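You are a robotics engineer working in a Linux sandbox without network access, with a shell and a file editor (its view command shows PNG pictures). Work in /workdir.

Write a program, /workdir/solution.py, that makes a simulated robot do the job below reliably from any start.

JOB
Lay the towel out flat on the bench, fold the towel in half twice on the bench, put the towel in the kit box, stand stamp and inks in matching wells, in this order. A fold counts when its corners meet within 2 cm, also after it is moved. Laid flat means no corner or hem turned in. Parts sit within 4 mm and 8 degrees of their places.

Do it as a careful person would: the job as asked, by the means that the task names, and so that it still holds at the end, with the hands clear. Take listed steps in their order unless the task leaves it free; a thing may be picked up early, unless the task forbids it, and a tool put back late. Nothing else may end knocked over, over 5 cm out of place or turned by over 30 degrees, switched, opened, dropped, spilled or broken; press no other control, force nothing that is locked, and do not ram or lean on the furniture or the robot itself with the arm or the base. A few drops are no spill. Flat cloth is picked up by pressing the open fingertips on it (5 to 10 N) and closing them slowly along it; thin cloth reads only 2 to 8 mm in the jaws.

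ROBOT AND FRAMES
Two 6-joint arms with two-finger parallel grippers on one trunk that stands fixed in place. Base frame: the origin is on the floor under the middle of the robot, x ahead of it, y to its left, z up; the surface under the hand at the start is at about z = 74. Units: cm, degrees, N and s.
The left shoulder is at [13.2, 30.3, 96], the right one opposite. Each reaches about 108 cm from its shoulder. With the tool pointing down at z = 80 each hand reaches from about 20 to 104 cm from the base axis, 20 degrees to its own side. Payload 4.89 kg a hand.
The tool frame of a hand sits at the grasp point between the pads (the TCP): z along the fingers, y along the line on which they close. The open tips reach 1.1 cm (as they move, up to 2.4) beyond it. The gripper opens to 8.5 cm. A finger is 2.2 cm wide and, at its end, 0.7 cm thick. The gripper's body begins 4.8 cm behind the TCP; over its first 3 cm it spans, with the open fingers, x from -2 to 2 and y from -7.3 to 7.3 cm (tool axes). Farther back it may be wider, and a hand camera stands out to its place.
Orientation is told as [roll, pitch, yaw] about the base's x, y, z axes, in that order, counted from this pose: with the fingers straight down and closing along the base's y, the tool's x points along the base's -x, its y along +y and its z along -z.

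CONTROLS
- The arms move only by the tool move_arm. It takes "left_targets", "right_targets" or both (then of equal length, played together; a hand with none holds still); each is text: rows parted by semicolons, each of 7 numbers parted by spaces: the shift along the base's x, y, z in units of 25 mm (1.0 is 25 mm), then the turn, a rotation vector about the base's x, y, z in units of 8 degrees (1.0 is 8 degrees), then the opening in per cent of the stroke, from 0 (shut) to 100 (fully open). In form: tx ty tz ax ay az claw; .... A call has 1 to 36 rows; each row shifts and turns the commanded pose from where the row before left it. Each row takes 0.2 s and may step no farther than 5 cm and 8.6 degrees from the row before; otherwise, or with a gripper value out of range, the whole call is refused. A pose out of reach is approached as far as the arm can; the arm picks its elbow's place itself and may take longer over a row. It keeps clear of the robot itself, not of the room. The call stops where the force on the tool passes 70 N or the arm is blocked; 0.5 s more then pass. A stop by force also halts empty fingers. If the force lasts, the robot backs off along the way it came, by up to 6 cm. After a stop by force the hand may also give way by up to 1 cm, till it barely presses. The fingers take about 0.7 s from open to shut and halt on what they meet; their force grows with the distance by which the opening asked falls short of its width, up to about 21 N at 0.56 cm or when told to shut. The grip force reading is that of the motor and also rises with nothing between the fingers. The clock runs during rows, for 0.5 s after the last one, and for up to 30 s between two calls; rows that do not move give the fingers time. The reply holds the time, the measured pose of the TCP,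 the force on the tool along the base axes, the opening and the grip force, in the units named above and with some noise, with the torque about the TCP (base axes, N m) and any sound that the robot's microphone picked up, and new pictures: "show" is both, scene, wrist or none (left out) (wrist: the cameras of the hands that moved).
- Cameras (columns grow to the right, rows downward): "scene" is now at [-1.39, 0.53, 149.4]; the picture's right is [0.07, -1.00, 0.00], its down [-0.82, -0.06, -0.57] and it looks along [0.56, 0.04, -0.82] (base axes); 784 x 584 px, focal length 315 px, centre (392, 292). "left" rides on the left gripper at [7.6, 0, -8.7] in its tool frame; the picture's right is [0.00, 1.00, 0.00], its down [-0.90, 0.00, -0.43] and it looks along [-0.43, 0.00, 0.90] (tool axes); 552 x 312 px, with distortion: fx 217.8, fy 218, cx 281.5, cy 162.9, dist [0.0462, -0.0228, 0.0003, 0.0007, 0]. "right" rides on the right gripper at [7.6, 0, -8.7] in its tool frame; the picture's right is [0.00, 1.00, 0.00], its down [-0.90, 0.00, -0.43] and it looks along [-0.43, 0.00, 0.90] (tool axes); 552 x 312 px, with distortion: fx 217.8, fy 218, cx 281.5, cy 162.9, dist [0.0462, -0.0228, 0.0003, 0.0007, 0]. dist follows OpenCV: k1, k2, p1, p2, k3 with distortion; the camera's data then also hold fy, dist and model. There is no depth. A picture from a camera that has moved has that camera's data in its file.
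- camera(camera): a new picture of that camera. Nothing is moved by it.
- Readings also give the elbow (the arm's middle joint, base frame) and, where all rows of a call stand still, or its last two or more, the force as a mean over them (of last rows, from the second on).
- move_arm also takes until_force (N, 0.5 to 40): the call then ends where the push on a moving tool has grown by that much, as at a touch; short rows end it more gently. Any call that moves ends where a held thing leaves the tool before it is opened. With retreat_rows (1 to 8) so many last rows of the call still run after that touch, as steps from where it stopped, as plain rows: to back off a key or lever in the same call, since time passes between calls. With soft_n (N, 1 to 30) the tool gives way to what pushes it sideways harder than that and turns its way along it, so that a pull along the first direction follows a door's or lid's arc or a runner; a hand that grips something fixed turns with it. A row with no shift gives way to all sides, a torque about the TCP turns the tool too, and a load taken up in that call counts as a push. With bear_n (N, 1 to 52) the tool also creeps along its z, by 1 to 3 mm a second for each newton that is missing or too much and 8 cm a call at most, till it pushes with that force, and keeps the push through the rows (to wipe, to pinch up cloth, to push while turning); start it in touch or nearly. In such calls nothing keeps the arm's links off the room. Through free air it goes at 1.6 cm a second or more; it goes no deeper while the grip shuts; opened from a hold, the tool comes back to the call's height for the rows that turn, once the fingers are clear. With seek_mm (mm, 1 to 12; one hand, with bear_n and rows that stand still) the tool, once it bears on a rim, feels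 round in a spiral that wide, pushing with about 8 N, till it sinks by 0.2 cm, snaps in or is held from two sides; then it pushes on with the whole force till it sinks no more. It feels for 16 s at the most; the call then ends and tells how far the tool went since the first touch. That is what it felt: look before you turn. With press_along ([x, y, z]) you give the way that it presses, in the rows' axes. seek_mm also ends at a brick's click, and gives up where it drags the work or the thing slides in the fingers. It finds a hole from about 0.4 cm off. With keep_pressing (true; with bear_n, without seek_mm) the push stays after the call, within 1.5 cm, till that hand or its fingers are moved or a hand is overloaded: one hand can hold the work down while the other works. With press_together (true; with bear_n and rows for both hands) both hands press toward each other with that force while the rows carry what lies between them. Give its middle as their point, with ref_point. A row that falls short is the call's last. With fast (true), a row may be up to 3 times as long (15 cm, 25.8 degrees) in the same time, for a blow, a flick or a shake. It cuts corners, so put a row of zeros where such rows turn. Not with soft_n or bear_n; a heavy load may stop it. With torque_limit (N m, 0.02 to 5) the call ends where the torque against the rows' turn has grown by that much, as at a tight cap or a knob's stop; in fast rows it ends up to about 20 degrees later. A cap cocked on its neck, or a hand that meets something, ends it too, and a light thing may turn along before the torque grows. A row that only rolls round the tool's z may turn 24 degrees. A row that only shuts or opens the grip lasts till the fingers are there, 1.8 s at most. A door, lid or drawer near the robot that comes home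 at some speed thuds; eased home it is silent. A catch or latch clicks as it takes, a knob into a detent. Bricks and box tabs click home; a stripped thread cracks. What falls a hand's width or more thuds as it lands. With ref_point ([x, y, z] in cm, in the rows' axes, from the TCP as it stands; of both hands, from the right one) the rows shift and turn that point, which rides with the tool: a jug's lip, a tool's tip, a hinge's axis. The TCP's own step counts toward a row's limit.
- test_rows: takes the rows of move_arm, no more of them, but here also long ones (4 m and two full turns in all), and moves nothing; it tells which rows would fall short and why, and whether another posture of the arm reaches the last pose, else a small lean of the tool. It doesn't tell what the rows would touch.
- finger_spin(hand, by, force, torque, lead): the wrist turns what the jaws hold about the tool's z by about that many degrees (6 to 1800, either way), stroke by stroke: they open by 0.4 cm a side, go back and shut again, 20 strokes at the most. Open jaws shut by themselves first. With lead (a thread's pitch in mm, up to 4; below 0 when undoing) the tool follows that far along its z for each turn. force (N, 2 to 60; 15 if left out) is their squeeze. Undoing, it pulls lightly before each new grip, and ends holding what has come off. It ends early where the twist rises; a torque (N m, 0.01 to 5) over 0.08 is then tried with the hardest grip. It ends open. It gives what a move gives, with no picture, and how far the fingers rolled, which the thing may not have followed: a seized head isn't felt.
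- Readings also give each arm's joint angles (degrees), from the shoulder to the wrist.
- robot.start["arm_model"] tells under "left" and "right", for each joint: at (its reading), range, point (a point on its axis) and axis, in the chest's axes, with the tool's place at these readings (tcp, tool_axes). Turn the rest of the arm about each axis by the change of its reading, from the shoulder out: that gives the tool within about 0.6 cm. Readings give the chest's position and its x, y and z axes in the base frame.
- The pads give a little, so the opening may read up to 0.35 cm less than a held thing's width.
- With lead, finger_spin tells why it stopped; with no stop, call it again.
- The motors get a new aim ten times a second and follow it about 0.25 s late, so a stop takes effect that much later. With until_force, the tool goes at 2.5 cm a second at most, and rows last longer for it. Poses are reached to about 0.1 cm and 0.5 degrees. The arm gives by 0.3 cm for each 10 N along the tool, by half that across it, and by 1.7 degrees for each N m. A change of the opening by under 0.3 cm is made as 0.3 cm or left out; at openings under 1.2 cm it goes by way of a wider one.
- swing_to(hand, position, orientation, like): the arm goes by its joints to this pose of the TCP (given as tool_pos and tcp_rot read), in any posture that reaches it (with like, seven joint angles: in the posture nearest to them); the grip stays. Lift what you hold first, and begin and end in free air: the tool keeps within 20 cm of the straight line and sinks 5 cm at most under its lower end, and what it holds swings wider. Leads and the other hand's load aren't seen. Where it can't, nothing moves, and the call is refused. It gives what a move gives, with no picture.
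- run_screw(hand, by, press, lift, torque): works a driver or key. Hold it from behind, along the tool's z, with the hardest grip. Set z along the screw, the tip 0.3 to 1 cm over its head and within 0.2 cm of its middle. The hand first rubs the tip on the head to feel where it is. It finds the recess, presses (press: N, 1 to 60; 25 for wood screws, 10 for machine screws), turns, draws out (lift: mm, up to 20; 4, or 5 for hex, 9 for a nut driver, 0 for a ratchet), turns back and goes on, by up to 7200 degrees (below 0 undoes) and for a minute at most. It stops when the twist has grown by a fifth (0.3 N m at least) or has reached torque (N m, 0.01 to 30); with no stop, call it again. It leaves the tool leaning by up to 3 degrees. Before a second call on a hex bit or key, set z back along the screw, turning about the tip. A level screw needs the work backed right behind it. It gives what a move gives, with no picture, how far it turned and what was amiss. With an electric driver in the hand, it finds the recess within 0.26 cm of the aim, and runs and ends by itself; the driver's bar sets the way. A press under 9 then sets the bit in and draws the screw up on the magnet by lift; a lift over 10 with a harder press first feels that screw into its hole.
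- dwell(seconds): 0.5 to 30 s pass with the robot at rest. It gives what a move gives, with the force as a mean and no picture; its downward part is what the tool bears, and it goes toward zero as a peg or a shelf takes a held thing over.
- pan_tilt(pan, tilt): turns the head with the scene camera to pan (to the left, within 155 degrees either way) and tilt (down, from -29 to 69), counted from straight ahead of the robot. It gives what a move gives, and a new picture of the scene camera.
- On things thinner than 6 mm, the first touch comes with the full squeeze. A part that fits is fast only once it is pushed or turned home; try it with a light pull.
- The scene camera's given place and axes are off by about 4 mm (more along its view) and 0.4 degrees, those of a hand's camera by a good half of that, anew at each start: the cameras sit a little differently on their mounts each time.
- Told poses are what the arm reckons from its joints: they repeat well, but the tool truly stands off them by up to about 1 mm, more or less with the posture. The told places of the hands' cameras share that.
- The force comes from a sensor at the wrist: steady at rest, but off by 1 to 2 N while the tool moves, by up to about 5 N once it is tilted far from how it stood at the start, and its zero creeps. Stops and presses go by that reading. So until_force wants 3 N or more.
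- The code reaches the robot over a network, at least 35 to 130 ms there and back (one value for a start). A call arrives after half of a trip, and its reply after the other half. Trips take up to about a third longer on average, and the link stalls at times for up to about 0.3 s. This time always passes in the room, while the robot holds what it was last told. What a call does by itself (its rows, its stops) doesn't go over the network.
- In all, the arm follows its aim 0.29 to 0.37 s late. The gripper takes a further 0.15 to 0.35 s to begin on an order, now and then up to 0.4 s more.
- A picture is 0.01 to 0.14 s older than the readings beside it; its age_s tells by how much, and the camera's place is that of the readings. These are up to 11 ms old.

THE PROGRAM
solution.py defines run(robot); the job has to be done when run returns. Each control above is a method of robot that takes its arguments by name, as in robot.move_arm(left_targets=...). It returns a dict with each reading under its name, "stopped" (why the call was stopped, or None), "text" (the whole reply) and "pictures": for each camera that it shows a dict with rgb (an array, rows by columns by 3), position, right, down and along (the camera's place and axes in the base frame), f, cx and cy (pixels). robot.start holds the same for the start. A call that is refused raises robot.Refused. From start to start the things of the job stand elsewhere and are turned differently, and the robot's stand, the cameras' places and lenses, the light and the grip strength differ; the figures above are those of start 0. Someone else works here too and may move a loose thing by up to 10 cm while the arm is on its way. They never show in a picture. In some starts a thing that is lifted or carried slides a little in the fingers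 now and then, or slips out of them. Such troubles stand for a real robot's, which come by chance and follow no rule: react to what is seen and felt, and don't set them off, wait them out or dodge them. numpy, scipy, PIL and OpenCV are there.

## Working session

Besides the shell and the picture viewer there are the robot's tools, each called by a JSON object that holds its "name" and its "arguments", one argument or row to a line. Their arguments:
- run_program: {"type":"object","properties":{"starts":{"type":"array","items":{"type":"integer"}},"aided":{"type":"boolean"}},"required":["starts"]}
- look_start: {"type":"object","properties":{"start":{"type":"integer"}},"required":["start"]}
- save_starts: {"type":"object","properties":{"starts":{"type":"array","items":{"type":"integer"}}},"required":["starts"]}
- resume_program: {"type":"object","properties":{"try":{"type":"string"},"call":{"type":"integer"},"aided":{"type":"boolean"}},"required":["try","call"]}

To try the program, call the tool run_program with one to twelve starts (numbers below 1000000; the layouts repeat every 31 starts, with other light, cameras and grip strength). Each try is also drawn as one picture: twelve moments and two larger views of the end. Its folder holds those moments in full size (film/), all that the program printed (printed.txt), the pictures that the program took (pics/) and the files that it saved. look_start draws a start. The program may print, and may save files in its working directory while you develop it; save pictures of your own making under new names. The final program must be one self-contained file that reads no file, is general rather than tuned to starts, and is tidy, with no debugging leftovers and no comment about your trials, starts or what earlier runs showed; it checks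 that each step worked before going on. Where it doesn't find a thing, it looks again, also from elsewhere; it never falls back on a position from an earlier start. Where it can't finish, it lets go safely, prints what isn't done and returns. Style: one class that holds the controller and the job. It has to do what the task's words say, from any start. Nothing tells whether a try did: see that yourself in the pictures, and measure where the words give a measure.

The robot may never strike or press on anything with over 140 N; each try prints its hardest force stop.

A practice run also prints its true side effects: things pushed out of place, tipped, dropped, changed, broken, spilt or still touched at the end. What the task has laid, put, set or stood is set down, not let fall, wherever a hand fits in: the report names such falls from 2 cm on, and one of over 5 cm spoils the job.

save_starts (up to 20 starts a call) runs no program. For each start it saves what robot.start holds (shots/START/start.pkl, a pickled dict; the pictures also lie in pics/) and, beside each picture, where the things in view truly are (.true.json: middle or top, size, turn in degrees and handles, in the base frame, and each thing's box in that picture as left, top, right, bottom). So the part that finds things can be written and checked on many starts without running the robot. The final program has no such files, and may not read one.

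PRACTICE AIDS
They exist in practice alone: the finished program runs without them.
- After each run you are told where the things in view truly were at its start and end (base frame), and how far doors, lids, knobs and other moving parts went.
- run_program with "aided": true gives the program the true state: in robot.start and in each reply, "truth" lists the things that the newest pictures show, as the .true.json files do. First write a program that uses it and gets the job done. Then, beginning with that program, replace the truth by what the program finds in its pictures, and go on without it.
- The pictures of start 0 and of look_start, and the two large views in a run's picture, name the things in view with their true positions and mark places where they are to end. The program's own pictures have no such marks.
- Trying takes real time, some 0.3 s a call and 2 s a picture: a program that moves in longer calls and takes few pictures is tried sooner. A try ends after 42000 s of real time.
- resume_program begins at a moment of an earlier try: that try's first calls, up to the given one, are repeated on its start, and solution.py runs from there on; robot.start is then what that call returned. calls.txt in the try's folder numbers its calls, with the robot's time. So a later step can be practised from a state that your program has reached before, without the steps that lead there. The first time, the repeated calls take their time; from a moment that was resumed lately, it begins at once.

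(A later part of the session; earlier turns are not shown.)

```bash
cd /workdir && ls && wc -l src/*.py dev/*.py && cat src/00_head.py src/10_arm.py
```

```text
__pycache__
dev
pics
runs
shots
solution.py
src
start0
tmp
   104 src/00_head.py
   260 src/10_arm.py
   161 src/20_see.py
   191 src/30_survey.py
   165 src/40_towel_see.py
   337 src/50_towel_hold.py
    39 src/60_fold.py
   190 src/70_parts.py
    68 dev/base.py
  1447 dev/core.py
    11 dev/crop.py
    26 dev/e1.py
    28 dev/e2.py
    24 dev/e3.py
    32 dev/e4.py
    15 dev/e5.py
     9 dev/ed.py
    90 dev/harness.py
    44 dev/m1.py
    24 dev/m2.py
    29 dev/m3.py
    15 dev/mont.py
    13 dev/off.py
     5 dev/rep.py
    11 dev/save.py
     1 dev/saved.py
    14 dev/sil.py
    20 dev/t1.py
    10 dev/t2.py
    28 dev/t3.py
    11 dev/t4.py
    18 dev/t5.py
    13 dev/t6.py
    19 dev/t7.py
    24 dev/t8.py
    56 dev/vis.py
    10 dev/w1.py
     7 dev/w2.py
    29 dev/w3.py
     4 dev/w4.py
    17 dev/w5.py
    32 dev/w6.py
    25 dev/w7.py
    18 dev/w8.py
    59 dev/w9.py
    10 dev/x.py
  3763 total
"""Lay a towel flat, fold it twice, put it in the kit box, then seat the stamp and the inks.

Units are cm, degrees and N, in the base frame.  A hand's pose is six numbers: the point where
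its shut fingertips meet, its yaw, and its lean (a level vector toward which the fingers point,
as long as the angle by which they leave the vertical).
"""
from itertools import combinations, permutations, product
from types import SimpleNamespace

import cv2
import numpy as np
from scipy import ndimage
from scipy.optimize import least_squares
from scipy.spatial.transform import Rotation

HANDS = ("left", "right")
SIDE = {"left": 1.0, "right": -1.0}
OTHER = {"left": "right", "right": "left"}

BENCH_Z = 74.0
STROKE = 8.5                    # widest opening of the jaws
TIP = 2.4                       # from the TCP to the shut fingertips
WRIST_RANGE = 168.0
MAX_LEAN = 42.0                 # at the bench; with more, the forearm comes down on things
ARM_GAP = 2.5                   # least room between the two arms
ROOM = (15.0, 135.0, -105.0, 115.0)     # x and y bounds of the bench map
WOOD = np.array([1.17, 1.0, 0.815])     # the bench's colour in a balanced picture
WOOD_WARMTH = 0.35

TOWEL_LONG, TOWEL_SHORT = 47.3, 34.4
TOWEL_DIAGONAL = float(np.hypot(TOWEL_LONG, TOWEL_SHORT))
OUTLINE_STEP = 0.2
BITES = (2.4, 4.2, 3.2, 5.4)     # how much of a corner a pinch takes in, try after try

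WELL_PITCH, STAMP_PITCH = 5.4, 5.8
WELL_Z = BENCH_Z + 2.3          # top of the insert that holds the wells
RING_RADIUS = 2.47
CAP_RADIUS = 1.8
POT_HEIGHT = 4.9
STAMP_SIDE, BLOCK_HEIGHT, STAMP_HEIGHT = 3.8, 2.7, 6.3
KNOB_RADIUS = 1.28
TRAY_Z = BENCH_Z + 0.5          # floor of the tray, and of the box
BOX_HALF, BOX_DEPTH = 14.5, 3.1
INKS = ("red", "yellow", "green", "blue")
PART_HEIGHT = {"stamp": STAMP_HEIGHT, **dict.fromkeys(INKS, POT_HEIGHT)}
GRIP_HEIGHT = {"stamp": BLOCK_HEIGHT, **dict.fromkeys(INKS, 2.4)}    # fingertips above a part's foot


class KitJob:
    """Controls the two arms and carries out the job."""

    def __init__(self, robot):
        self.robot = robot
        self.state = dict(robot.start)
        self.opening = {hand: self.state[hand + "_grip_width"] for hand in HANDS}
        self.arms = {hand: self.measure_arm(robot.start["arm_model"][hand]) for hand in HANDS}
        self.mount_error = {"left": np.zeros(3), "right": np.zeros(3), "scene": np.zeros(3)}
        self.bench = None
        self.box = None
        self.parts = {}
        self.done = []
        self.site = None
        self.towel_near = None
        self.misses = []

    # ------------------------------------------------------------------ small geometry

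    @staticmethod
    def unit(vector):
        vector = np.asarray(vector, float)
        return vector / np.maximum(np.linalg.norm(vector, axis=-1, keepdims=True), 1e-9)

    @staticmethod
    def heading(vector):
        return float(np.degrees(np.arctan2(vector[1], vector[0])))

    @staticmethod
    def toward(degrees):
        return np.array([np.cos(np.radians(degrees)), np.sin(np.radians(degrees))])

    @staticmethod
    def leftward(vector):
        return np.array([-vector[1], vector[0]])

    @staticmethod
    def wrap(degrees, period=360.0):
        return (degrees + period / 2) % period - period / 2

    @staticmethod
    def gap(a, b):
        return float(np.linalg.norm(np.asarray(a)[:2] - np.asarray(b)[:2]))

    @staticmethod
    def at(point, z, yaw, lean=(0.0, 0.0)):
        return np.array([point[0], point[1], z, yaw, lean[0], lean[1]], float)

    @staticmethod
    def shifted(pose, by=(0.0, 0.0), z=None):
        pose = np.array(pose, float)
        pose[:2] += by
        if z is not None:
            pose[2] = z
        return pose

    # ------------------------------------------------------------------ arm model

    def measure_arm(self, model):
        """Link lengths and offsets of one arm, from the robot's own description."""
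        points = np.array(model["point"]) + self.state["chest position"]
        normal = np.array(model["axis"][1])
        base, shoulder, _, elbow, wrist, _, flange = points

        def in_plane(vector):
            return np.linalg.norm(vector - normal * (vector @ normal))

        tcp = np.array(model["tcp"]) + self.state["chest position"]
        knuckle = (flange - wrist) @ model["axis"][5]
        return SimpleNamespace(
            base=base, upper=in_plane(elbow - shoulder), fore=in_plane(wrist - elbow),
            offset=(points[5] - base) @ normal, knuckle=abs(knuckle),
            hand=abs((tcp - wrist) @ model["axis"][6]) + TIP)

    @staticmethod
    def turn_of(pose):
        lean = Rotation.from_rotvec([pose[5], -pose[4], 0.0], degrees=True)
        return lean * Rotation.from_euler("z", pose[3], degrees=True)

    def fingers_of(self, pose):
        angle = np.radians(np.hypot(pose[4], pose[5]))
        return np.append(np.sin(angle) * self.unit(pose[4:6]), -np.cos(angle))

    def pose(self, hand):
        """The hand's present pose, with its yaw counted the way that the wrist can turn."""
        turn = Rotation.from_euler("xyz", self.state[hand + "_tcp_rot"], degrees=True)
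        fingers = turn.apply([0.0, 0.0, -1.0])
        lean = np.degrees(np.arccos(np.clip(-fingers[2], -1, 1))) * self.unit(fingers[:2])
        tip = np.array(self.state[hand + "_tool_pos"]) + TIP * fingers
        pose = self.at(tip, tip[2], 0.0, lean)
        pose[3] = (self.turn_of(pose).inv() * turn).as_rotvec(degrees=True)[2]
        return self.unwound(hand, pose)

    def unwound(self, hand, pose):
        joints = self.posture(hand, pose)
        about = joints.bearing + joints.twist
        return self.at(pose, pose[2], about + self.wrap(pose[3] - about), pose[4:6])

    def posture(self, hand, pose):
        """Where the arm's joints are for a pose, and how much reach it has to spare."""
        arm = self.arms[hand]
        fingers = self.fingers_of(pose)
        knuckle = pose[:3] - arm.hand * fingers
        out = (knuckle - arm.base)[:2]
        skew = np.arcsin(np.clip(arm.offset / np.linalg.norm(out), -1, 1))
        bearing = self.heading(out) - np.degrees(skew)
        ahead = np.append(self.toward(bearing), 0.0)
        normal = np.append(self.toward(bearing + 90), 0.0)
        forward = self.unit(np.cross(fingers, normal))
        corner = knuckle - arm.knuckle * forward
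        wrist = corner - arm.offset * normal
        span = np.linalg.norm(wrist - arm.base)
        cosine = (arm.upper ** 2 + span ** 2 - arm.fore ** 2) / (2 * arm.upper * span)
        rise = np.arctan2(wrist[2] - arm.base[2], (wrist - arm.base) @ ahead)
        rise += np.arccos(np.clip(cosine, -1, 1))
        elbow = arm.base + arm.upper * (np.cos(rise) * ahead + [0.0, 0.0, np.sin(rise)])
        return SimpleNamespace(bearing=bearing, spare=arm.upper + arm.fore - span, elbow=elbow,
                               wrist=wrist, corner=corner, knuckle=knuckle,
                               inboard=arm.offset * normal,
                               cramped=span < 25 or (wrist - arm.base) @ ahead < 15,
                               twist=-self.heading(self.turn_of(pose).inv().apply(forward)))

    def reachable(self, hand, pose):
        return self.posture(hand, pose).spare >= 0.7

    def comfortable(self, hand, pose, spare=1.2):
        """Whether the arm takes a pose neither stretched nor folded up nor wound to its end."""
        joints = self.posture(hand, pose)
        return joints.spare >= spare and abs(joints.twist) < WRIST_RANGE and not joints.cramped

    def leaned(self, hand, pose, way=None):
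        """The pose, leaning just as far as the arm needs (outward unless told), else drawn in."""
        if self.reachable(hand, pose):
            return pose
        outward = self.unit(pose[:2] - self.arms[hand].base[:2])
        way = outward if way is None else way
        along, most = pose[4:6] @ way, np.clip(MAX_LEAN + pose[2] - BENCH_Z - 2, MAX_LEAN, 76)
        room = max(np.sqrt(max(along ** 2 + most ** 2 - pose[4:6] @ pose[4:6], 0)) - along, 0)

        def eased(amount):
            inward, lean = -max(amount - room, 0) * outward, min(amount, room) * way
            return pose + [*inward, 0, 0, *lean]

        low, high = 0.0, room + 30
        for _ in range(9):
            middle = (low + high) / 2
            low, high = (low, middle) if self.reachable(hand, eased(middle)) else (middle, high)
        return eased(high)

    def body(self, hand, pose, opening):
        """Spheres (x, y, z, radius) that cover the arm and its hand."""
        joints, base = self.posture(hand, pose), self.arms[hand].base
        turn = self.turn_of(pose)
        camera_side, closing, back = turn.apply([[-1, 0, 0], [0, 1, 0], [0, 0, 1]])
        tip, inboard = pose[:3], joints.inboard
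        limbs = [(base + inboard, joints.elbow + inboard, 7.5),
                 (joints.elbow + inboard, joints.elbow, 7.5),
                 (joints.elbow, joints.wrist, 5.0),
                 (joints.wrist - 0.1 * inboard, joints.corner, 5.0),
                 (1.2 * joints.corner - 0.2 * joints.knuckle, joints.knuckle, 4.7),
                 (joints.knuckle + 2 * back, tip + 11 * back, 4.7),
                 (tip + 11.5 * back - 2.5 * camera_side, tip + 12 * back + 8 * camera_side, 3.0)]
        for sign in (-1, 1):
            root = tip + 8 * back + sign * (2.5 + 0.3 * opening) * closing
            limbs.append((tip + back + sign * opening / 2 * closing, root, 2.2))
        spheres = []
        for start, end, radius in limbs:
            count = int(np.linalg.norm(end - start) / (0.6 * radius)) + 2
            spheres += [[*centre, radius] for centre in np.linspace(start, end, count)]
        return np.array(spheres)

    def headroom(self, pose, opening):
        """How far a hand, apart from its fingertips, stays above the bench and what is on it."""
        half = opening / 2
        outline = [(1.1, half + 1.3, 3.0), (2.0, half + 3.0, 5.0), (2.0, 6.4 + 0.22 * half, 8.5),
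                   (4.3, 2.5, 11.0)]
        points = [(a * x, b * y, z) for x, y, z in outline for a in (-1, 1) for b in (-1, 1)]
        points += [(x, y, z) for x, z in ((-5.5, 10.0), (-9.8, 11.0)) for y in (-2.4, 2.4)]
        points = pose[:3] + self.turn_of(pose).apply(points)
        floor = np.where(self.depth_in_box(points) > -1, TRAY_Z + BOX_DEPTH,
                         np.where(self.clearance(points) < 1, TRAY_Z + STAMP_HEIGHT, BENCH_Z))
        return float((points[:, 2] - floor).min())

    def room_between(self, poses, opening=4.0):
        """The clear distance between the two arms at these poses."""
        return self.apart(*(self.body(hand, poses[hand], opening) for hand in HANDS))

    @staticmethod
    def apart(first, second):
        distance = np.linalg.norm(first[:, None, :3] - second[None, :, :3], axis=2)
        return float((distance - first[:, None, 3] - second[None, :, 3]).min())

    def cheapest(self, options, opening):
        """Of each hand's options (a pose and a cost), the best that keep the arms apart, or None."""
        for choice in sorted(product(*options.values()), key=lambda both: sum(o.cost for o in both)):
            for hand, option in zip(options, choice):
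                if not hasattr(option, "body"):
                    option.body = self.body(hand, option.pose, opening)
            if len(choice) == 1 or self.apart(choice[0].body, choice[1].body) > ARM_GAP:
                return dict(zip(options, choice))
        return None

    def kept_apart(self, poses, opening=1.6):
        """The poses, leaning as it takes to keep clear of each other and of things on the bench."""
        changes = [np.zeros(2)] + [amount * self.toward(way) for amount in range(9, 73, 9)
                                   for way in range(0, 360, 30)]
        options = {hand: [] for hand in poses}
        for hand, change in product(poses, changes):
            pose = poses[hand] + [0, 0, 0, 0, *change]
            if (np.hypot(*pose[4:6]) <= MAX_LEAN and self.comfortable(hand, pose, 0.7)
                    and self.headroom(pose, opening) > 0.7):
                options[hand].append(SimpleNamespace(pose=pose, cost=change @ change))
        best = self.cheapest(options, opening)
        if best is None:
            raise RuntimeError("the hands have no room side by side")
        return {hand: option.pose for hand, option in best.items()}

    # ------------------------------------------------------------------ motion

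    def call(self, control, **arguments):
        reply = getattr(self.robot, control)(**arguments)
        self.state.update(reply)
        return reply

    def send(self, rows, **options):
        targets = {hand + "_targets": "; ".join(" ".join(f"{value:.4f}" for value in row)
                                                for row in own) for hand, own in rows.items()}
        return self.call("move_arm", **targets, **options)

    def rows_along(self, hand, poses):
        turns = Rotation.concatenate([self.turn_of(pose) for pose in poses])
        tcp = poses[:, :3] - TIP * turns.apply([0.0, 0.0, -1.0])
        steps = (turns[1:] * turns[:-1].inv()).as_rotvec(degrees=True)
        claw = np.full(len(steps), np.clip(100 * self.opening[hand] / STROKE, 0, 100))
        return np.column_stack([np.diff(tcp, axis=0) / 2.5, steps / 8, claw])

    def timed(self, paths, step, ease):
        """Turn waypoints into one pose a row, in step for both hands and smoothed over `ease`."""
        routes = {}
        for hand, waypoints in paths.items():
            stops = [self.pose(hand)]
            stops += [self.unwound(hand, self.leaned(hand, pose)) for pose in waypoints]
            legs = [np.linspace(a, b, 13)[1:] for a, b in zip(stops, stops[1:])]
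            routes[hand] = np.array(stops[:1] + [self.leaned(hand, p) for p in np.vstack(legs)])
        effort = 1e-6
        for hand, route in routes.items():
            rows = self.rows_along(hand, route)
            effort = np.maximum(effort, np.linalg.norm(rows[:, :3], axis=1) * 2.5 / step)
            effort = np.maximum(effort, np.linalg.norm(rows[:, 3:6], axis=1))
        clock = np.concatenate([[0.0], np.cumsum(effort)])
        ticks = np.linspace(0.0, clock[-1], int(np.ceil(clock[-1])) + 1)
        ticks = np.pad(ticks, ease - 1, mode="edge")
        window = np.ones(ease) / ease
        return {hand: np.column_stack([np.convolve(np.interp(ticks, clock, column), window, "valid")
                                       for column in route.T]) for hand, route in routes.items()}

    def move(self, paths, step=4.5, ease=2, opening=None, **options):
        """Lead each hand through its waypoints.  True if nothing stopped it and it got there."""
        if opening is not None:
            self.opening.update({hand: opening for hand in paths})
        routes = self.timed(paths, step, ease)
        for first in range(0, len(next(iter(routes.values()))) - 1, 35):
            rows = {}
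            for hand, route in routes.items():
                part = route[first + 1:first + 36]
                part = part + np.outer(np.linspace(1, 0, len(part) + 1)[1:],
                                       self.pose(hand) - route[first])
                rows[hand] = self.rows_along(hand, np.vstack([self.pose(hand), part, part[-1]]))
            try:
                if self.send(rows, **options)["stopped"]:
                    return False
            except self.robot.Refused:
                return False
        return all(np.linalg.norm(self.pose(hand)[:3] - route[-1, :3]) < 1.5
                   for hand, route in routes.items())

    def go(self, paths, **options):
        """A move that has to arrive."""
        if not self.move(paths, **options):
            raise RuntimeError(self.state["stopped"] or "a hand did not get to its place")

    def set_jaws(self, hands, opening):
        self.opening.update({hand: opening for hand in hands})
        self.send({hand: [[0, 0, 0, 0, 0, 0, 100 * opening / STROKE]] for hand in hands})

    def width(self, hand):
        return self.state[hand + "_grip_width"]

    def travel(self, goals, over=BENCH_Z + 12, **options):
        """Take empty hands to their goals, high enough to pass over all that is on the bench."""
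        paths = {}
        for hand, goal in goals.items():
            start = self.pose(hand)
            paths[hand] = [self.shifted(start, z=max(start[2], over)),
                           self.shifted(goal, z=max(goal[2], over)), goal]
        if len(goals) == 1:
            (hand, goal), = goals.items()
            self.make_way(hand, [self.pose(hand)] + paths[hand])
        self.go(paths, **options)

    def make_way(self, hand, waypoints):
        """Park the idle arm if it stands in the way of the working one."""
        idle = OTHER[hand]
        poses = np.vstack([np.linspace(a, b, 5) for a, b in zip(waypoints, waypoints[1:])])
        room = min(self.room_between({hand: self.leaned(hand, pose), idle: self.pose(idle)}, STROKE)
                   for pose in poses)
        if room < 6 and idle not in self.holding():
            self.park(idle)

    def park(self, hand):
        start = self.pose(hand)
        home = self.at(self.arms[hand].base[:2] + [42.0, -4.0 * SIDE[hand]], BENCH_Z + 26, 0.0)
        if hand == "left":
            home[1] += 18.0
        self.go({hand: [self.shifted(start, z=max(start[2], BENCH_Z + 14)), home]})
```

```bash
cd /workdir && cat src/20_see.py src/30_survey.py src/40_towel_see.py
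```

```text
    # ------------------------------------------------------------------ cameras

    def picture(self, camera):
        return self.prepared(camera, self.call("camera", camera=camera)["pictures"][camera])

    def prepared(self, camera, raw):
        """A picture with its corrected camera, and a mask of the pixels that aren't robot."""
        axes = np.array([raw["right"], raw["down"], raw["along"]], float)
        picture = SimpleNamespace(
            rgb=self.balanced(raw["rgb"]), axes=axes,
            position=np.asarray(raw["position"]) + self.mount_error[camera] @ axes,
            focal=np.array([raw["f"], raw.get("fy", raw["f"])]),
            centre=np.array([raw["cx"], raw["cy"]]) - 0.5, dist=raw.get("dist", np.zeros(5)))
        picture.clear = np.ones(picture.rgb.shape[:2], np.uint8)
        ball = self.unit([point for point in np.ndindex(3, 3, 3) if point != (1, 1, 1)]
                         - np.ones(3))
        for hand in HANDS:
            if hand == camera:
                solids = self.own_fingers(hand)
            else:
                solids = [sphere[:3] + 1.25 * sphere[3] * ball
                          for sphere in self.body(hand, self.pose(hand), self.width(hand))]
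            for solid in solids:
                pixels = self.project(picture, solid)
                pixels = pixels[np.isfinite(pixels).all(axis=1)].astype(np.int32)
                if len(pixels) > 2:
                    cv2.fillConvexPoly(picture.clear, cv2.convexHull(pixels), 0)
        return picture

    def balanced(self, rgb):
        """The picture with its colour cast taken out, so that wood always looks alike."""
        rgb = np.array(rgb, np.float32)
        red, green, blue = np.moveaxis(rgb, -1, 0)
        unclipped = green * np.minimum((green + 4) / (blue + 4), 1.2)
        red += np.clip((red - 240) / 12, 0, 1) * np.maximum(unclipped - red, 0)
        some = rgb[::3, ::3].reshape(-1, 3)
        warmth = self.warmth(some)
        wood = some[(warmth > 0.16) & (warmth < 0.62) & (some[:, 1] > 70)]
        if len(wood) < 600:
            return rgb
        return rgb * np.float32(WOOD / np.median(wood / wood[:, 1:2], axis=0))

    def own_fingers(self, hand):
        """Corner points of convex solids that cover a hand's fingers, for its own camera."""
        pose, half = self.pose(hand), self.width(hand) / 2
        short = 1.3 * (2 * half / STROKE) ** 2.5
        pad = [(half - 0.25, short - 0.25), (half + 1.2, short - 0.25),
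               (half - 0.25, short + 4), (half + 2.0, short + 4)]
        link = [(half - 0.8, short + 3.5), (half + 4.2, short + 3.2), (half + 4.2, 9), (-0.1, 9)]
        return [pose[:3] + self.turn_of(pose).apply([(x, sign * y, z) for y, z in outline
                                                     for x in (-depth, depth)])
                for sign in (-1, 1) for outline, depth in ((pad, 1.3), (link, 2.1))]

    @staticmethod
    def project(picture, points):
        """Pixels of base-frame points; NaN for those far outside the view."""
        local = (np.asarray(points, float) - picture.position) @ picture.axes.T
        depth = np.where(local[..., 2] > 0.5, local[..., 2], np.nan)
        x, y = local[..., 0] / depth, local[..., 1] / depth
        k1, k2, p1, p2, k3 = picture.dist
        r = np.minimum(x * x + y * y, 2.6)
        gain = 1 + r * (k1 + r * (k2 + r * k3))
        bent = np.stack([x * gain + 2 * p1 * x * y + p2 * (r + 2 * x * x),
                         y * gain + 2 * p2 * x * y + p1 * (r + 2 * y * y)], axis=-1)
        return picture.centre + picture.focal * np.clip(bent, -30, 30)

    def sample(self, picture, points):
        """The colours that a picture shows at a 2-D array of points, and which it really sees."""
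        pixels = np.nan_to_num(self.project(picture, points), nan=-9.0).astype(np.float32)
        rgb = cv2.remap(picture.rgb, pixels, None, cv2.INTER_LINEAR, borderMode=cv2.BORDER_REPLICATE)
        return rgb, cv2.remap(picture.clear, pixels, None, cv2.INTER_NEAREST) > 0

    @staticmethod
    def grid(bounds, cell, z):
        """A level raster of points: rows run along x and columns along y."""
        x, y = np.mgrid[bounds[0]:bounds[1]:cell, bounds[2]:bounds[3]:cell]
        return SimpleNamespace(origin=np.array([bounds[0], bounds[2]]), cell=cell,
                               points=np.dstack([x, y, np.full_like(x, z)]))

    def grid_around(self, point, half, cell, z):
        return self.grid((point[0] - half, point[0] + half, point[1] - half, point[1] + half),
                         cell, z)

    @staticmethod
    def read(grid, layer, points):
        """Values of a raster at base-frame points."""
        index = (np.asarray(points)[..., :2] - grid.origin) / grid.cell
        values = ndimage.map_coordinates(layer, index.reshape(-1, 2).T, order=1, mode="nearest")
        return values.reshape(index.shape[:-1])

    @staticmethod
    def warmth(rgb):
        """Red over blue, in logs: high on wood, near zero on the towel, below it on stripes."""
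        return np.log((rgb[..., 0] + 4.0) / (rgb[..., 2] + 4.0))

    @staticmethod
    def ink_strength(rgb, ink):
        """How strongly each pixel shows an ink's colour; above zero counts as that colour."""
        red, green, blue = np.moveaxis(np.log(rgb + 12.0), -1, 0)
        return {"red": np.minimum(red - green - 0.36, 1.5 * (red - green) - (red - blue) - 0.05),
                "yellow": np.minimum(2 * green - blue - red - 0.18, red - green + 0.12),
                "green": np.minimum(green - red - 0.09, 3 * (green - blue) - 0.15),
                "blue": np.minimum(blue - red - 0.25, 3 * (blue - green) - 0.3)}[ink]

    @staticmethod
    def disc(radius):
        return cv2.getStructuringElement(cv2.MORPH_ELLIPSE, (2 * radius + 1, 2 * radius + 1))

    def tidied(self, mask, opened, closed=0):
        mask = cv2.morphologyEx(mask.astype(np.uint8), cv2.MORPH_CLOSE, self.disc(closed))
        return cv2.morphologyEx(mask, cv2.MORPH_OPEN, self.disc(opened)) > 0

    @staticmethod
    def largest(mask, weight=None):
        labels, count = ndimage.label(mask)
        if not count:
            return np.zeros(mask.shape, bool)
        sizes = ndimage.sum(mask if weight is None else weight, labels, range(1, count + 1))
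        return labels == 1 + np.argmax(sizes)

    def fingertip_pixels(self, picture):
        """Middle column, spacing and top row of the wide-open fingertips; None if unclear."""
        found = []
        for sign in (-1, 1):
            column, row = (picture.centre + [76 * sign, 38]).astype(int)
            patch = picture.rgb[row - 25:row + 40, column - 30:column + 30]
            shade = cv2.GaussianBlur(1.6 * patch[..., 0] - patch[..., 2], (0, 0), 0.7)
            shade = cv2.resize(shade, None, fx=4, fy=4, interpolation=cv2.INTER_CUBIC)
            dark = self.largest(self.tidied(shade < np.percentile(shade, [10, 70]).mean(), 4))
            x, y, wide, _ = cv2.boundingRect(dark.astype(np.uint8))
            found.append((column - 30.5 + (x + wide * (sign < 0)) / 4, row - 25.5 + y / 4, y))
        (u0, v0, top0), (u1, v1, top1) = found
        if abs(v0 - v1) > 1.6 or abs(u1 - u0 - 151) > 12 or min(top0, top1) < 8:
            return None
        return (u0 + u1) / 2, u1 - u0, (v0 + v1) / 2

    def calibrate(self, hand, pictures):
        """Find how a hand's camera sits on its mount from where it sees its own fingertips."""
        seen = [tips for tips in map(self.fingertip_pixels, pictures) if tips]
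        if not seen:
            return
        column, spacing, row = np.median(seen, axis=0)
        focal, centre = pictures[0].focal, pictures[0].centre
        depth = STROKE * focal[0] / spacing
        self.mount_error[hand] = np.array([(centre[0] - column) / focal[0] * depth,
                                           1.76 - (row - centre[1]) / focal[1] * (depth - 0.6),
                                           12.25 - depth])

    def viewpoint(self, hand, target, distance, yaws):
        """The most upright pose whose camera has the target in view, clear of the fingers."""
        outward = self.unit(target[:2] - self.arms[hand].base[:2])
        for lean in range(0, 75, 3):
            for yaw in yaws:
                pose = self.at(target, 0.0, yaw, lean * outward)
                sight, mount = self.turn_of(pose).apply([[0.15, 0, -0.99], [-7.6, 0, 8.7 + TIP]])
                pose[:3] = np.append(target[:2], BENCH_Z) - distance * sight - mount
                pose[2] = max(pose[2], BENCH_Z + 9)
                if self.comfortable(hand, pose):
                    return pose
        return pose

    # ------------------------------------------------------------------ the bench

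    def survey(self):
        self.bench = self.map_room()
        self.towel_near = self.bench.towel
        self.find_kit(self.bench.kit)
        self.mark_obstacles()
        self.site = self.choose_site()

    def map_room(self):
        """Map the bench with all cameras, from more places until it shows the towel and the kit."""
        pictures = {camera: [self.picture(camera)] for camera in (*HANDS, "scene")}
        for ahead, spread, pan in ((60.0, 0.0, 25.0), (66.0, 12.0, -25.0), (52.0, -8.0, 50.0)):
            places = {hand: (ahead, self.robot.start[hand + "_tool_pos"][1] + 6) for hand in HANDS}
            places["left"] += np.array([0, spread])
            self.travel({hand: self.at(places[hand], BENCH_Z + 42, -70 * SIDE[hand])
                         for hand in HANDS}, opening=STROKE)
            reply = self.call("pan_tilt", pan=pan, tilt=48.0)
            pictures["scene"].append(self.prepared("scene", reply["pictures"]["scene"]))
            for hand in HANDS:
                pictures[hand].append(self.picture(hand))
                self.calibrate(hand, pictures[hand])
            bench = self.map_bench(sum(pictures.values(), []))
            if bench.towel is not None and bench.kit is not None:
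                return bench
        raise RuntimeError("the towel or the kit is nowhere to be seen")

    def map_bench(self, pictures):
        """Join pictures into a top view: the bench top, the towel, the kit and other things."""
        grid = self.grid(ROOM, 0.5, BENCH_Z)
        seen, cold, vivid, inked = (np.zeros(grid.points.shape[:2]) for _ in range(4))
        for picture in pictures:
            rgb, valid = self.sample(picture, grid.points)
            rgb = cv2.GaussianBlur(rgb, (0, 0), 0.7)
            warmth = self.warmth(rgb)
            seen += valid
            cold += valid & (warmth < WOOD_WARMTH - 0.18)
            vivid += valid & (warmth > WOOD_WARMTH + 0.35)
            inked += valid & (np.maximum(self.ink_strength(rgb, "red"),
                                         self.ink_strength(rgb, "green")) > 0)
        wooden = self.largest(self.tidied((seen > 0) & (cold <= 0.25 * seen), 7))
        inside = self.inside_edges(grid, wooden)
        heap = self.largest(self.tidied((inside > 1.5) & (cold > 0.6 * seen), 2))
        kit = (inked > 0) & (inside > 1.5)
        return SimpleNamespace(
            grid=grid, inside=inside,
            clutter=self.tidied((vivid > 0.5 * seen) & (inside > 1.5), 2),
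            towel=grid.points[heap][:, :2].mean(axis=0) if heap.sum() > 250 else None,
            kit=np.median(grid.points[kit][:, :2], axis=0) if kit.sum() > 40 else None)

    def inside_edges(self, grid, wooden):
        """For each cell, how far it lies inside the rectangle that fits the wooden top."""
        if not wooden.any():
            return np.zeros(wooden.shape)
        points = grid.points[..., :2]
        rim = points[wooden & ~ndimage.binary_erosion(wooden)]
        rim = rim[(rim[:, 0] < ROOM[1] - 2) & (rim[:, 1] > ROOM[2] + 2)]

        def crowding(angle):
            counts = [np.bincount((rim @ self.toward(angle + turn) + 300).astype(int))
                      for turn in (0, 90)]
            return sum((count ** 2).sum() for count in counts)

        angle = max(np.arange(-45, 45, 0.5), key=crowding)
        inside = points[..., 0] - ROOM[0] - 5
        for turn in (0, 90, 180, 270):
            way = self.toward(angle + turn)
            counts, edges = np.histogram(points[wooden] @ way, np.arange(-200.25, 200, 0.5))
            counts = ndimage.uniform_filter1d(counts.astype(float), 3)
            edge = edges[1:][counts > 0.3 * np.percentile(counts[counts > 1], 75)].max()
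            inside = np.minimum(inside, edge - points @ way)
        return inside

    def round_things(self, picture, grid, ink, radius, hollow):
        """Middles of an ink's rings (hollow) or caps that a picture shows on a level plane."""
        rgb, valid = self.sample(picture, grid.points)
        strength = cv2.GaussianBlur(self.ink_strength(rgb, ink), (0, 0), 0.08 / grid.cell)
        mask = ((strength > 0) & valid).astype(np.float32)
        reach = int((radius + 0.7) / grid.cell)
        distance = grid.cell * np.hypot(*np.mgrid[-reach:reach + 1, -reach:reach + 1])
        filled = (distance < radius - 0.1) & (distance > (radius - 0.55) * hollow - 0.01)
        around = (distance > radius + 0.25) & (distance < radius + 0.7)
        core = distance < 1.3
        kernel = filled / filled.sum() - 0.6 * around / around.sum() - hollow * core / core.sum()
        match = cv2.filter2D(mask, -1, kernel.astype(np.float32), borderType=cv2.BORDER_CONSTANT)
        match = cv2.GaussianBlur(match, (0, 0), 0.1 / grid.cell)
        best = np.unravel_index(match.argmax(), match.shape)
        return grid.points[best][:2] if match[best] > (0.45 if hollow else 0.62) else None

    def box_in(self, picture, near):
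        """The kit box, placed by its rings or the pots in them; None unless three show."""
        low, high = (self.grid_around(near, 28, 0.1, z) for z in (WELL_Z, TRAY_Z + POT_HEIGHT - 0.4))
        rings = {rank: self.round_things(picture, high, ink, CAP_RADIUS, False) if ink in self.done
                 else self.round_things(picture, low, ink, RING_RADIUS, True)
                 for rank, ink in enumerate(INKS)}
        rings = {rank: ring for rank, ring in rings.items() if ring is not None}
        if len(rings) < 3:
            return None
        slope, first = np.polyfit(list(rings), list(rings.values()), 1)
        if (abs(np.linalg.norm(slope) - WELL_PITCH) > 0.3
                or any(self.gap(first + rank * slope, ring) > 0.4 for rank, ring in rings.items())):
            return None
        along = -self.unit(slope)
        across = self.leftward(along)
        middle = first + 1.5 * slope
        wells = {ink: middle + (1.5 - rank) * WELL_PITCH * along for rank, ink in enumerate(INKS)}
        wells["stamp"] = wells["red"] + STAMP_PITCH * along
        centre = wells["yellow"] + 0.2 * along + 10.9 * across
        return SimpleNamespace(along=along, across=across, wells=wells, centre=centre,
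                               bay=centre + 3.3 * across)

    def views_over(self, near):
        """Pictures of the bench round a point, by the right hand from one place after another."""
        for aside, distance, yaw in (((0, 0), 40, 90), ((0, -10), 50, 90), ((-6, 4), 46, 45),
                                     ((6, 10), 54, 90)):
            self.travel({"right": self.viewpoint("right", near + aside, distance, [yaw])})
            yield self.picture("right")

    def find_kit(self, near):
        """Place the box and the pots; the stamp is first looked for amid the pots."""
        for picture in self.views_over(near):
            self.box = self.box or self.box_in(picture, near)
            grid = self.grid_around(near, 32, 0.1, TRAY_Z + POT_HEIGHT)
            for ink in INKS:
                cap = self.round_things(picture, grid, ink, CAP_RADIUS, False)
                if cap is not None:
                    self.parts.setdefault(ink, cap)
            if self.box and len(self.parts) == len(INKS):
                self.parts["stamp"] = np.median(list(self.parts.values()), axis=0)
                return
        raise RuntimeError("the kit box or a pot was not found")

    def find_box(self):
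        near = self.box.wells["yellow"]
        for picture in self.views_over(near):
            box = self.box_in(picture, near)
            if box:
                self.box = box
                return
        raise RuntimeError("the kit box was not found")

    def depth_in_box(self, points):
        axes = np.column_stack([self.box.along, self.box.across])
        return BOX_HALF - np.abs((points[..., :2] - self.box.centre) @ axes).max(axis=-1)

    def mark_obstacles(self):
        """Add to the map how far each cell is from the box, the tray and other things."""
        points = self.bench.grid.points[..., :2]
        taken = self.bench.clutter | (self.depth_in_box(points) > 0)
        pots = np.array(list(self.parts.values()))
        axes = np.linalg.svd(pots - pots.mean(axis=0))[2].T
        taken |= ((points @ axes > (pots @ axes).min(axis=0) - [2.8, 3.5])
                  & (points @ axes < (pots @ axes).max(axis=0) + [2.8, 3.5])).all(axis=2)
        self.bench.clear = self.bench.grid.cell * (ndimage.distance_transform_edt(~taken)
                                                   - ndimage.distance_transform_edt(taken))

    def clearance(self, points):
        return self.read(self.bench.grid, self.bench.clear, points)

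    def on_bench(self, points):
        return self.read(self.bench.grid, self.bench.inside, points)

    def choose_site(self):
        """The free part of the bench where both hands get at the spread towel best."""
        centres = self.bench.grid.points[::2, ::2, :2].reshape(-1, 2)
        centres = centres[np.minimum(self.clearance(centres), self.on_bench(centres)) > 16]
        if not len(centres):
            raise RuntimeError("there is no room to spread the towel")
        rim = np.array([(a, b) for a in np.linspace(-1, 1, 11) for b in np.linspace(-1, 1, 9)
                        if 1 in (abs(a), abs(b))]) * [TOWEL_LONG / 2, TOWEL_SHORT / 2]
        best = None
        for angle in range(-45, 46, 5):
            ahead, left = self.toward(angle), self.toward(angle + 90)
            outline = centres[:, None] + rim @ [left, ahead]
            margins = [self.clearance(outline).min(axis=1) - 1.5,
                       self.on_bench(outline).min(axis=1) - 3.5]
            for hand in HANDS:
                side = centres + SIDE[hand] * (TOWEL_LONG / 2 - 1) * left
                near, far = (side + way * (TOWEL_SHORT / 2 - 1) * ahead for way in (-1, 1))
                margins.append(self.clearance(near) - 4.0)
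                margins += [0.6 * (103.0 - np.linalg.norm(corner - self.arms[hand].base[:2], axis=1))
                            for corner in (near, far)]
            score = -np.exp(-0.6 * np.array(margins)).sum(axis=0) - 1e-4 * abs(angle)
            if best is None or score.max() > best.score:
                best = SimpleNamespace(score=score.max(), centre=centres[score.argmax()],
                                       ahead=ahead, left=left, angle=float(angle))
        return best

    def on_site(self, ahead, left):
        return self.site.centre + ahead * self.site.ahead + left * self.site.left

    # ------------------------------------------------------------------ seeing the towel

    def cloth_layers(self, picture):
        """The picture repainted in three layers: what is not wood, what surely is, and the stripes."""
        rgb = cv2.GaussianBlur(picture.rgb, (0, 0), 0.9)
        warmth = self.warmth(rgb)
        calm = cv2.GaussianBlur(warmth, (0, 0), 1.0)
        wood = ndimage.binary_erosion(calm > WOOD_WARMTH - 0.11)
        seeds = np.int32(wood + 2 * ndimage.binary_erosion(calm < WOOD_WARMTH - 0.28))
        relief = np.dstack([100 + 350 * warmth, 120 * np.log(rgb[..., 2] + 30) - 430, 0 * warmth])
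        labels = cv2.watershed(np.uint8(np.clip(relief, 0, 255)), seeds)[1:-1, 1:-1]
        cloth = np.pad((labels == 2) + 0.5 * (labels < 0), 1, mode="edge")
        layers = np.float32(np.dstack([cloth, wood, np.log(picture.rgb[..., 0] + 10)]))
        return SimpleNamespace(**{**vars(picture), "rgb": layers})

    def silhouette(self, pictures, near, half, cell):
        """The towel's outline from above, and where it runs out of sight; None if it isn't seen."""
        grid = self.grid_around(near, half, cell, BENCH_Z + 0.25)
        inside = self.on_bench(grid.points)
        cloth, weights, weave = 0.0, 0.0, 0.0
        for picture in pictures:
            layers, valid = self.sample(self.cloth_layers(picture), grid.points)
            top = np.uint8(inside > 3.5)
            wood = cv2.findNonZero(np.uint8(valid & (layers[..., 1] > 0.5) & (inside > -4)))
            if wood is not None:
                cv2.fillConvexPoly(top, cv2.convexHull(wood), 1)
            ray = grid.points - picture.position
            weight = valid * ray[..., 2] ** 4 / (ray ** 2).sum(axis=2) ** 4
            cloth += weight * layers[..., 0] * top
            weights += weight
            weave += weight * self.weave_of(layers, cell)
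        mask = ndimage.binary_fill_holes(self.largest(self.tidied(cloth > 0.5 * weights, 1, 1)))
        area = mask.sum() * cell ** 2
        if area < 0.7 * half:
            return None
        contour = max(cv2.findContours(np.uint8(mask), cv2.RETR_EXTERNAL, cv2.CHAIN_APPROX_NONE)[0],
                      key=len)[:, 0, ::-1]
        outline = self.evened(grid.origin + cell * contour)
        unseen = np.pad(weights[1:-1, 1:-1] == 0, 1, constant_values=True)
        unseen = np.float32(ndimage.binary_dilation(unseen, iterations=4))
        return SimpleNamespace(outline=outline, cut=self.read(grid, unseen, outline) > 0, area=area,
                               centre=grid.points[mask][:, :2].mean(axis=0), grid=grid,
                               weave=ndimage.gaussian_filter(weave, 1.5 / cell))

    def weave_of(self, layers, cell):
        """Which way the stripes run, as complex numbers whose phase is four times their angle."""
        slope = np.dstack(np.gradient(cv2.GaussianBlur(layers[..., 2], (0, 0), 0.2 / cell))) @ [1, 1j]
        within = cv2.erode(np.uint8(layers[..., 0] > 0.5), self.disc(round(0.9 / cell)))
        return within * abs(slope) * np.exp(4j * np.angle(slope))

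    def runs_with_weave(self, shape, start, end):
        """Near 1 if the stripes beside a line follow it all the way, as by an uncovered hem."""
        line, aside = np.linspace(start, end, 24)[3:-3], self.leftward(self.unit(end - start))
        weave = self.read(shape.grid, shape.weave, [line + 2.5 * aside, line - 2.5 * aside])
        agreement = weave * np.exp(-4j * np.radians(self.heading(end - start)))
        return float((agreement.real / (abs(weave) + 0.03 * abs(weave).max() + 1e-30)).mean(axis=1).max())

    @staticmethod
    def evened(contour):
        """A closed contour, smoothed, running anticlockwise in even steps."""
        if cv2.contourArea(np.float32(contour), oriented=True) < 0:
            contour = contour[::-1]
        contour = ndimage.gaussian_filter1d(contour, 1.0, axis=0, mode="wrap")
        contour = np.vstack([contour, contour[0]])
        way = np.concatenate([[0], np.cumsum(np.linalg.norm(np.diff(contour, axis=0), axis=1))])
        steps = np.arange(0, way[-1], OUTLINE_STEP)
        return np.column_stack([np.interp(steps, way, column) for column in contour.T])

    def tips_of(self, shape):
        """The points of an outline, each with its outward way and how like a corner it is."""
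        def arms(length):
            count = round(length / OUTLINE_STEP)
            return (self.unit(np.roll(shape.outline, sign * count, axis=0) - shape.outline)
                    for sign in (1, -1))

        def angles(length):
            back, on = arms(length)
            return np.degrees(np.arctan2(*back.T[::-1]) - np.arctan2(*on.T[::-1])) % 360

        angle = (angles(1.4) + angles(3.0)) / 2
        out = self.unit(np.subtract(*arms(3.0)) @ [[0, 1], [-1, 0]])
        span = round(5 / OUTLINE_STEP)
        peaks = ((angle == ndimage.minimum_filter1d(angle, span, mode="wrap")) & (angle < 160)
                 & ~ndimage.maximum_filter1d(shape.cut, span, mode="wrap"))
        return [SimpleNamespace(point=shape.outline[i], out=out[i], angle=angle[i], turn=0.0,
                                blunt=np.clip((0.6 * angle[i] + 0.4 * wide - 100) / 25, 0, 3))
                for i, wide in zip(np.flatnonzero(peaks), angles(8.0)[peaks])]

    def look_at(self, target, distance, yaws=(-90, 0, 90)):
        """A picture of a place on the bench, by the left hand unless that is far from it."""
        spans = {hand: self.gap(target, self.arms[hand].base) for hand in HANDS}
        hand = "left" if 30 < spans["left"] < max(85, spans["right"] + 8) else "right"
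        self.travel({hand: self.viewpoint(hand, target, distance, yaws)}, opening=STROKE)
        return self.picture(hand)

    def find_towel(self):
        """The whole outline of the towel, from as many pictures as that takes."""
        near = self.towel_near
        for attempt in range(2):
            pictures, target = [], near + [0.0, 8.0]
            for _ in range(4):
                pictures.append(self.look_at(target, 52))
                shape = self.silhouette(pictures, near, 55, 0.15)
                if shape is None or shape.cut.sum() < 4:
                    break
                hidden = shape.outline[shape.cut]
                worst = max(hidden, key=lambda p: min(self.gap(p, one.position) for one in pictures))
                target = 0.7 * worst + 0.3 * shape.centre
            if shape is not None:
                self.towel_near = shape.centre
                return shape
            near = self.map_room().towel
        raise RuntimeError("the towel was not found")

    def box_round(self, shape):
        """The rectangle along an outline's sides, anticlockwise from far left, and its flaws."""
        outline = shape.outline
        rough = self.evened_corners(cv2.boxPoints(cv2.minAreaRect(np.float32(outline))))
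        sides = []
        for start, end in zip(rough, np.roll(rough, -1, axis=0)):
            along = self.unit(end - start)
            way, depth = ((outline - start) @ np.column_stack([along, self.leftward(along)])).T
            own = outline[(way > 3) & (way < self.gap(start, end) - 3) & (depth < depth.max() / 2)]
            if len(own) < 10:
                return None
            sides.append(cv2.fitLine(np.float32(own), cv2.DIST_HUBER, 0.2, 0.01, 0.01).reshape(2, 2))
        corners = np.array([self.crossing(sides[i - 1], sides[i]) for i in range(4)])
        far_left = (corners - shape.centre) @ (self.site.ahead + 0.6 * self.site.left)
        corners = np.roll(corners, -far_left.argmax(), axis=0)
        strays = [cv2.pointPolygonTest(np.float32(corners), tuple(point), True) for point in outline]
        return SimpleNamespace(
            corners=corners, sides=np.linalg.norm(np.roll(corners, -1, axis=0) - corners, axis=1),
            missing=np.array([np.linalg.norm(outline - corner, axis=1).min() for corner in corners]),
            stray=np.abs(strays).max())

    @staticmethod
    def evened_corners(corners):
        return corners if cv2.contourArea(corners, oriented=True) > 0 else corners[::-1]

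    @staticmethod
    def crossing(first, second):
        """Where two lines, each a direction and a point, meet."""
        way = np.linalg.lstsq(np.column_stack([first[0], -second[0]]), second[1] - first[1],
                              rcond=None)[0]
        return np.array(first[1] + way[0] * first[0], float)

    def corners_of(self, shape):
        """The corners of the rectangle round an outline, as tips by side and by hand."""
        box, corners = self.box_round(shape), {"near": {}, "far": {}}
        if box is None:
            raise RuntimeError("the towel has lost its shape")
        for rank, (side, hand) in enumerate((("far", "left"), ("near", "left"),
                                             ("near", "right"), ("far", "right"))):
            before, point, after = box.corners[(rank + np.arange(-1, 2)) % 4]
            out = self.unit(self.unit(point - before) + self.unit(point - after))
            corners[side][hand] = SimpleNamespace(point=point, out=out, missing=box.missing[rank])
        return corners

    def misfit(self, shape, deep, wide):
        """How far an outline is from a rectangle of this size on the site: in sides, in corners."""
        box = self.box_round(shape)
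        if box is None:
            return np.inf, np.inf
        return abs(box.sides - [deep, wide, deep, wide]).max(), max(box.stray, box.missing.max())
```

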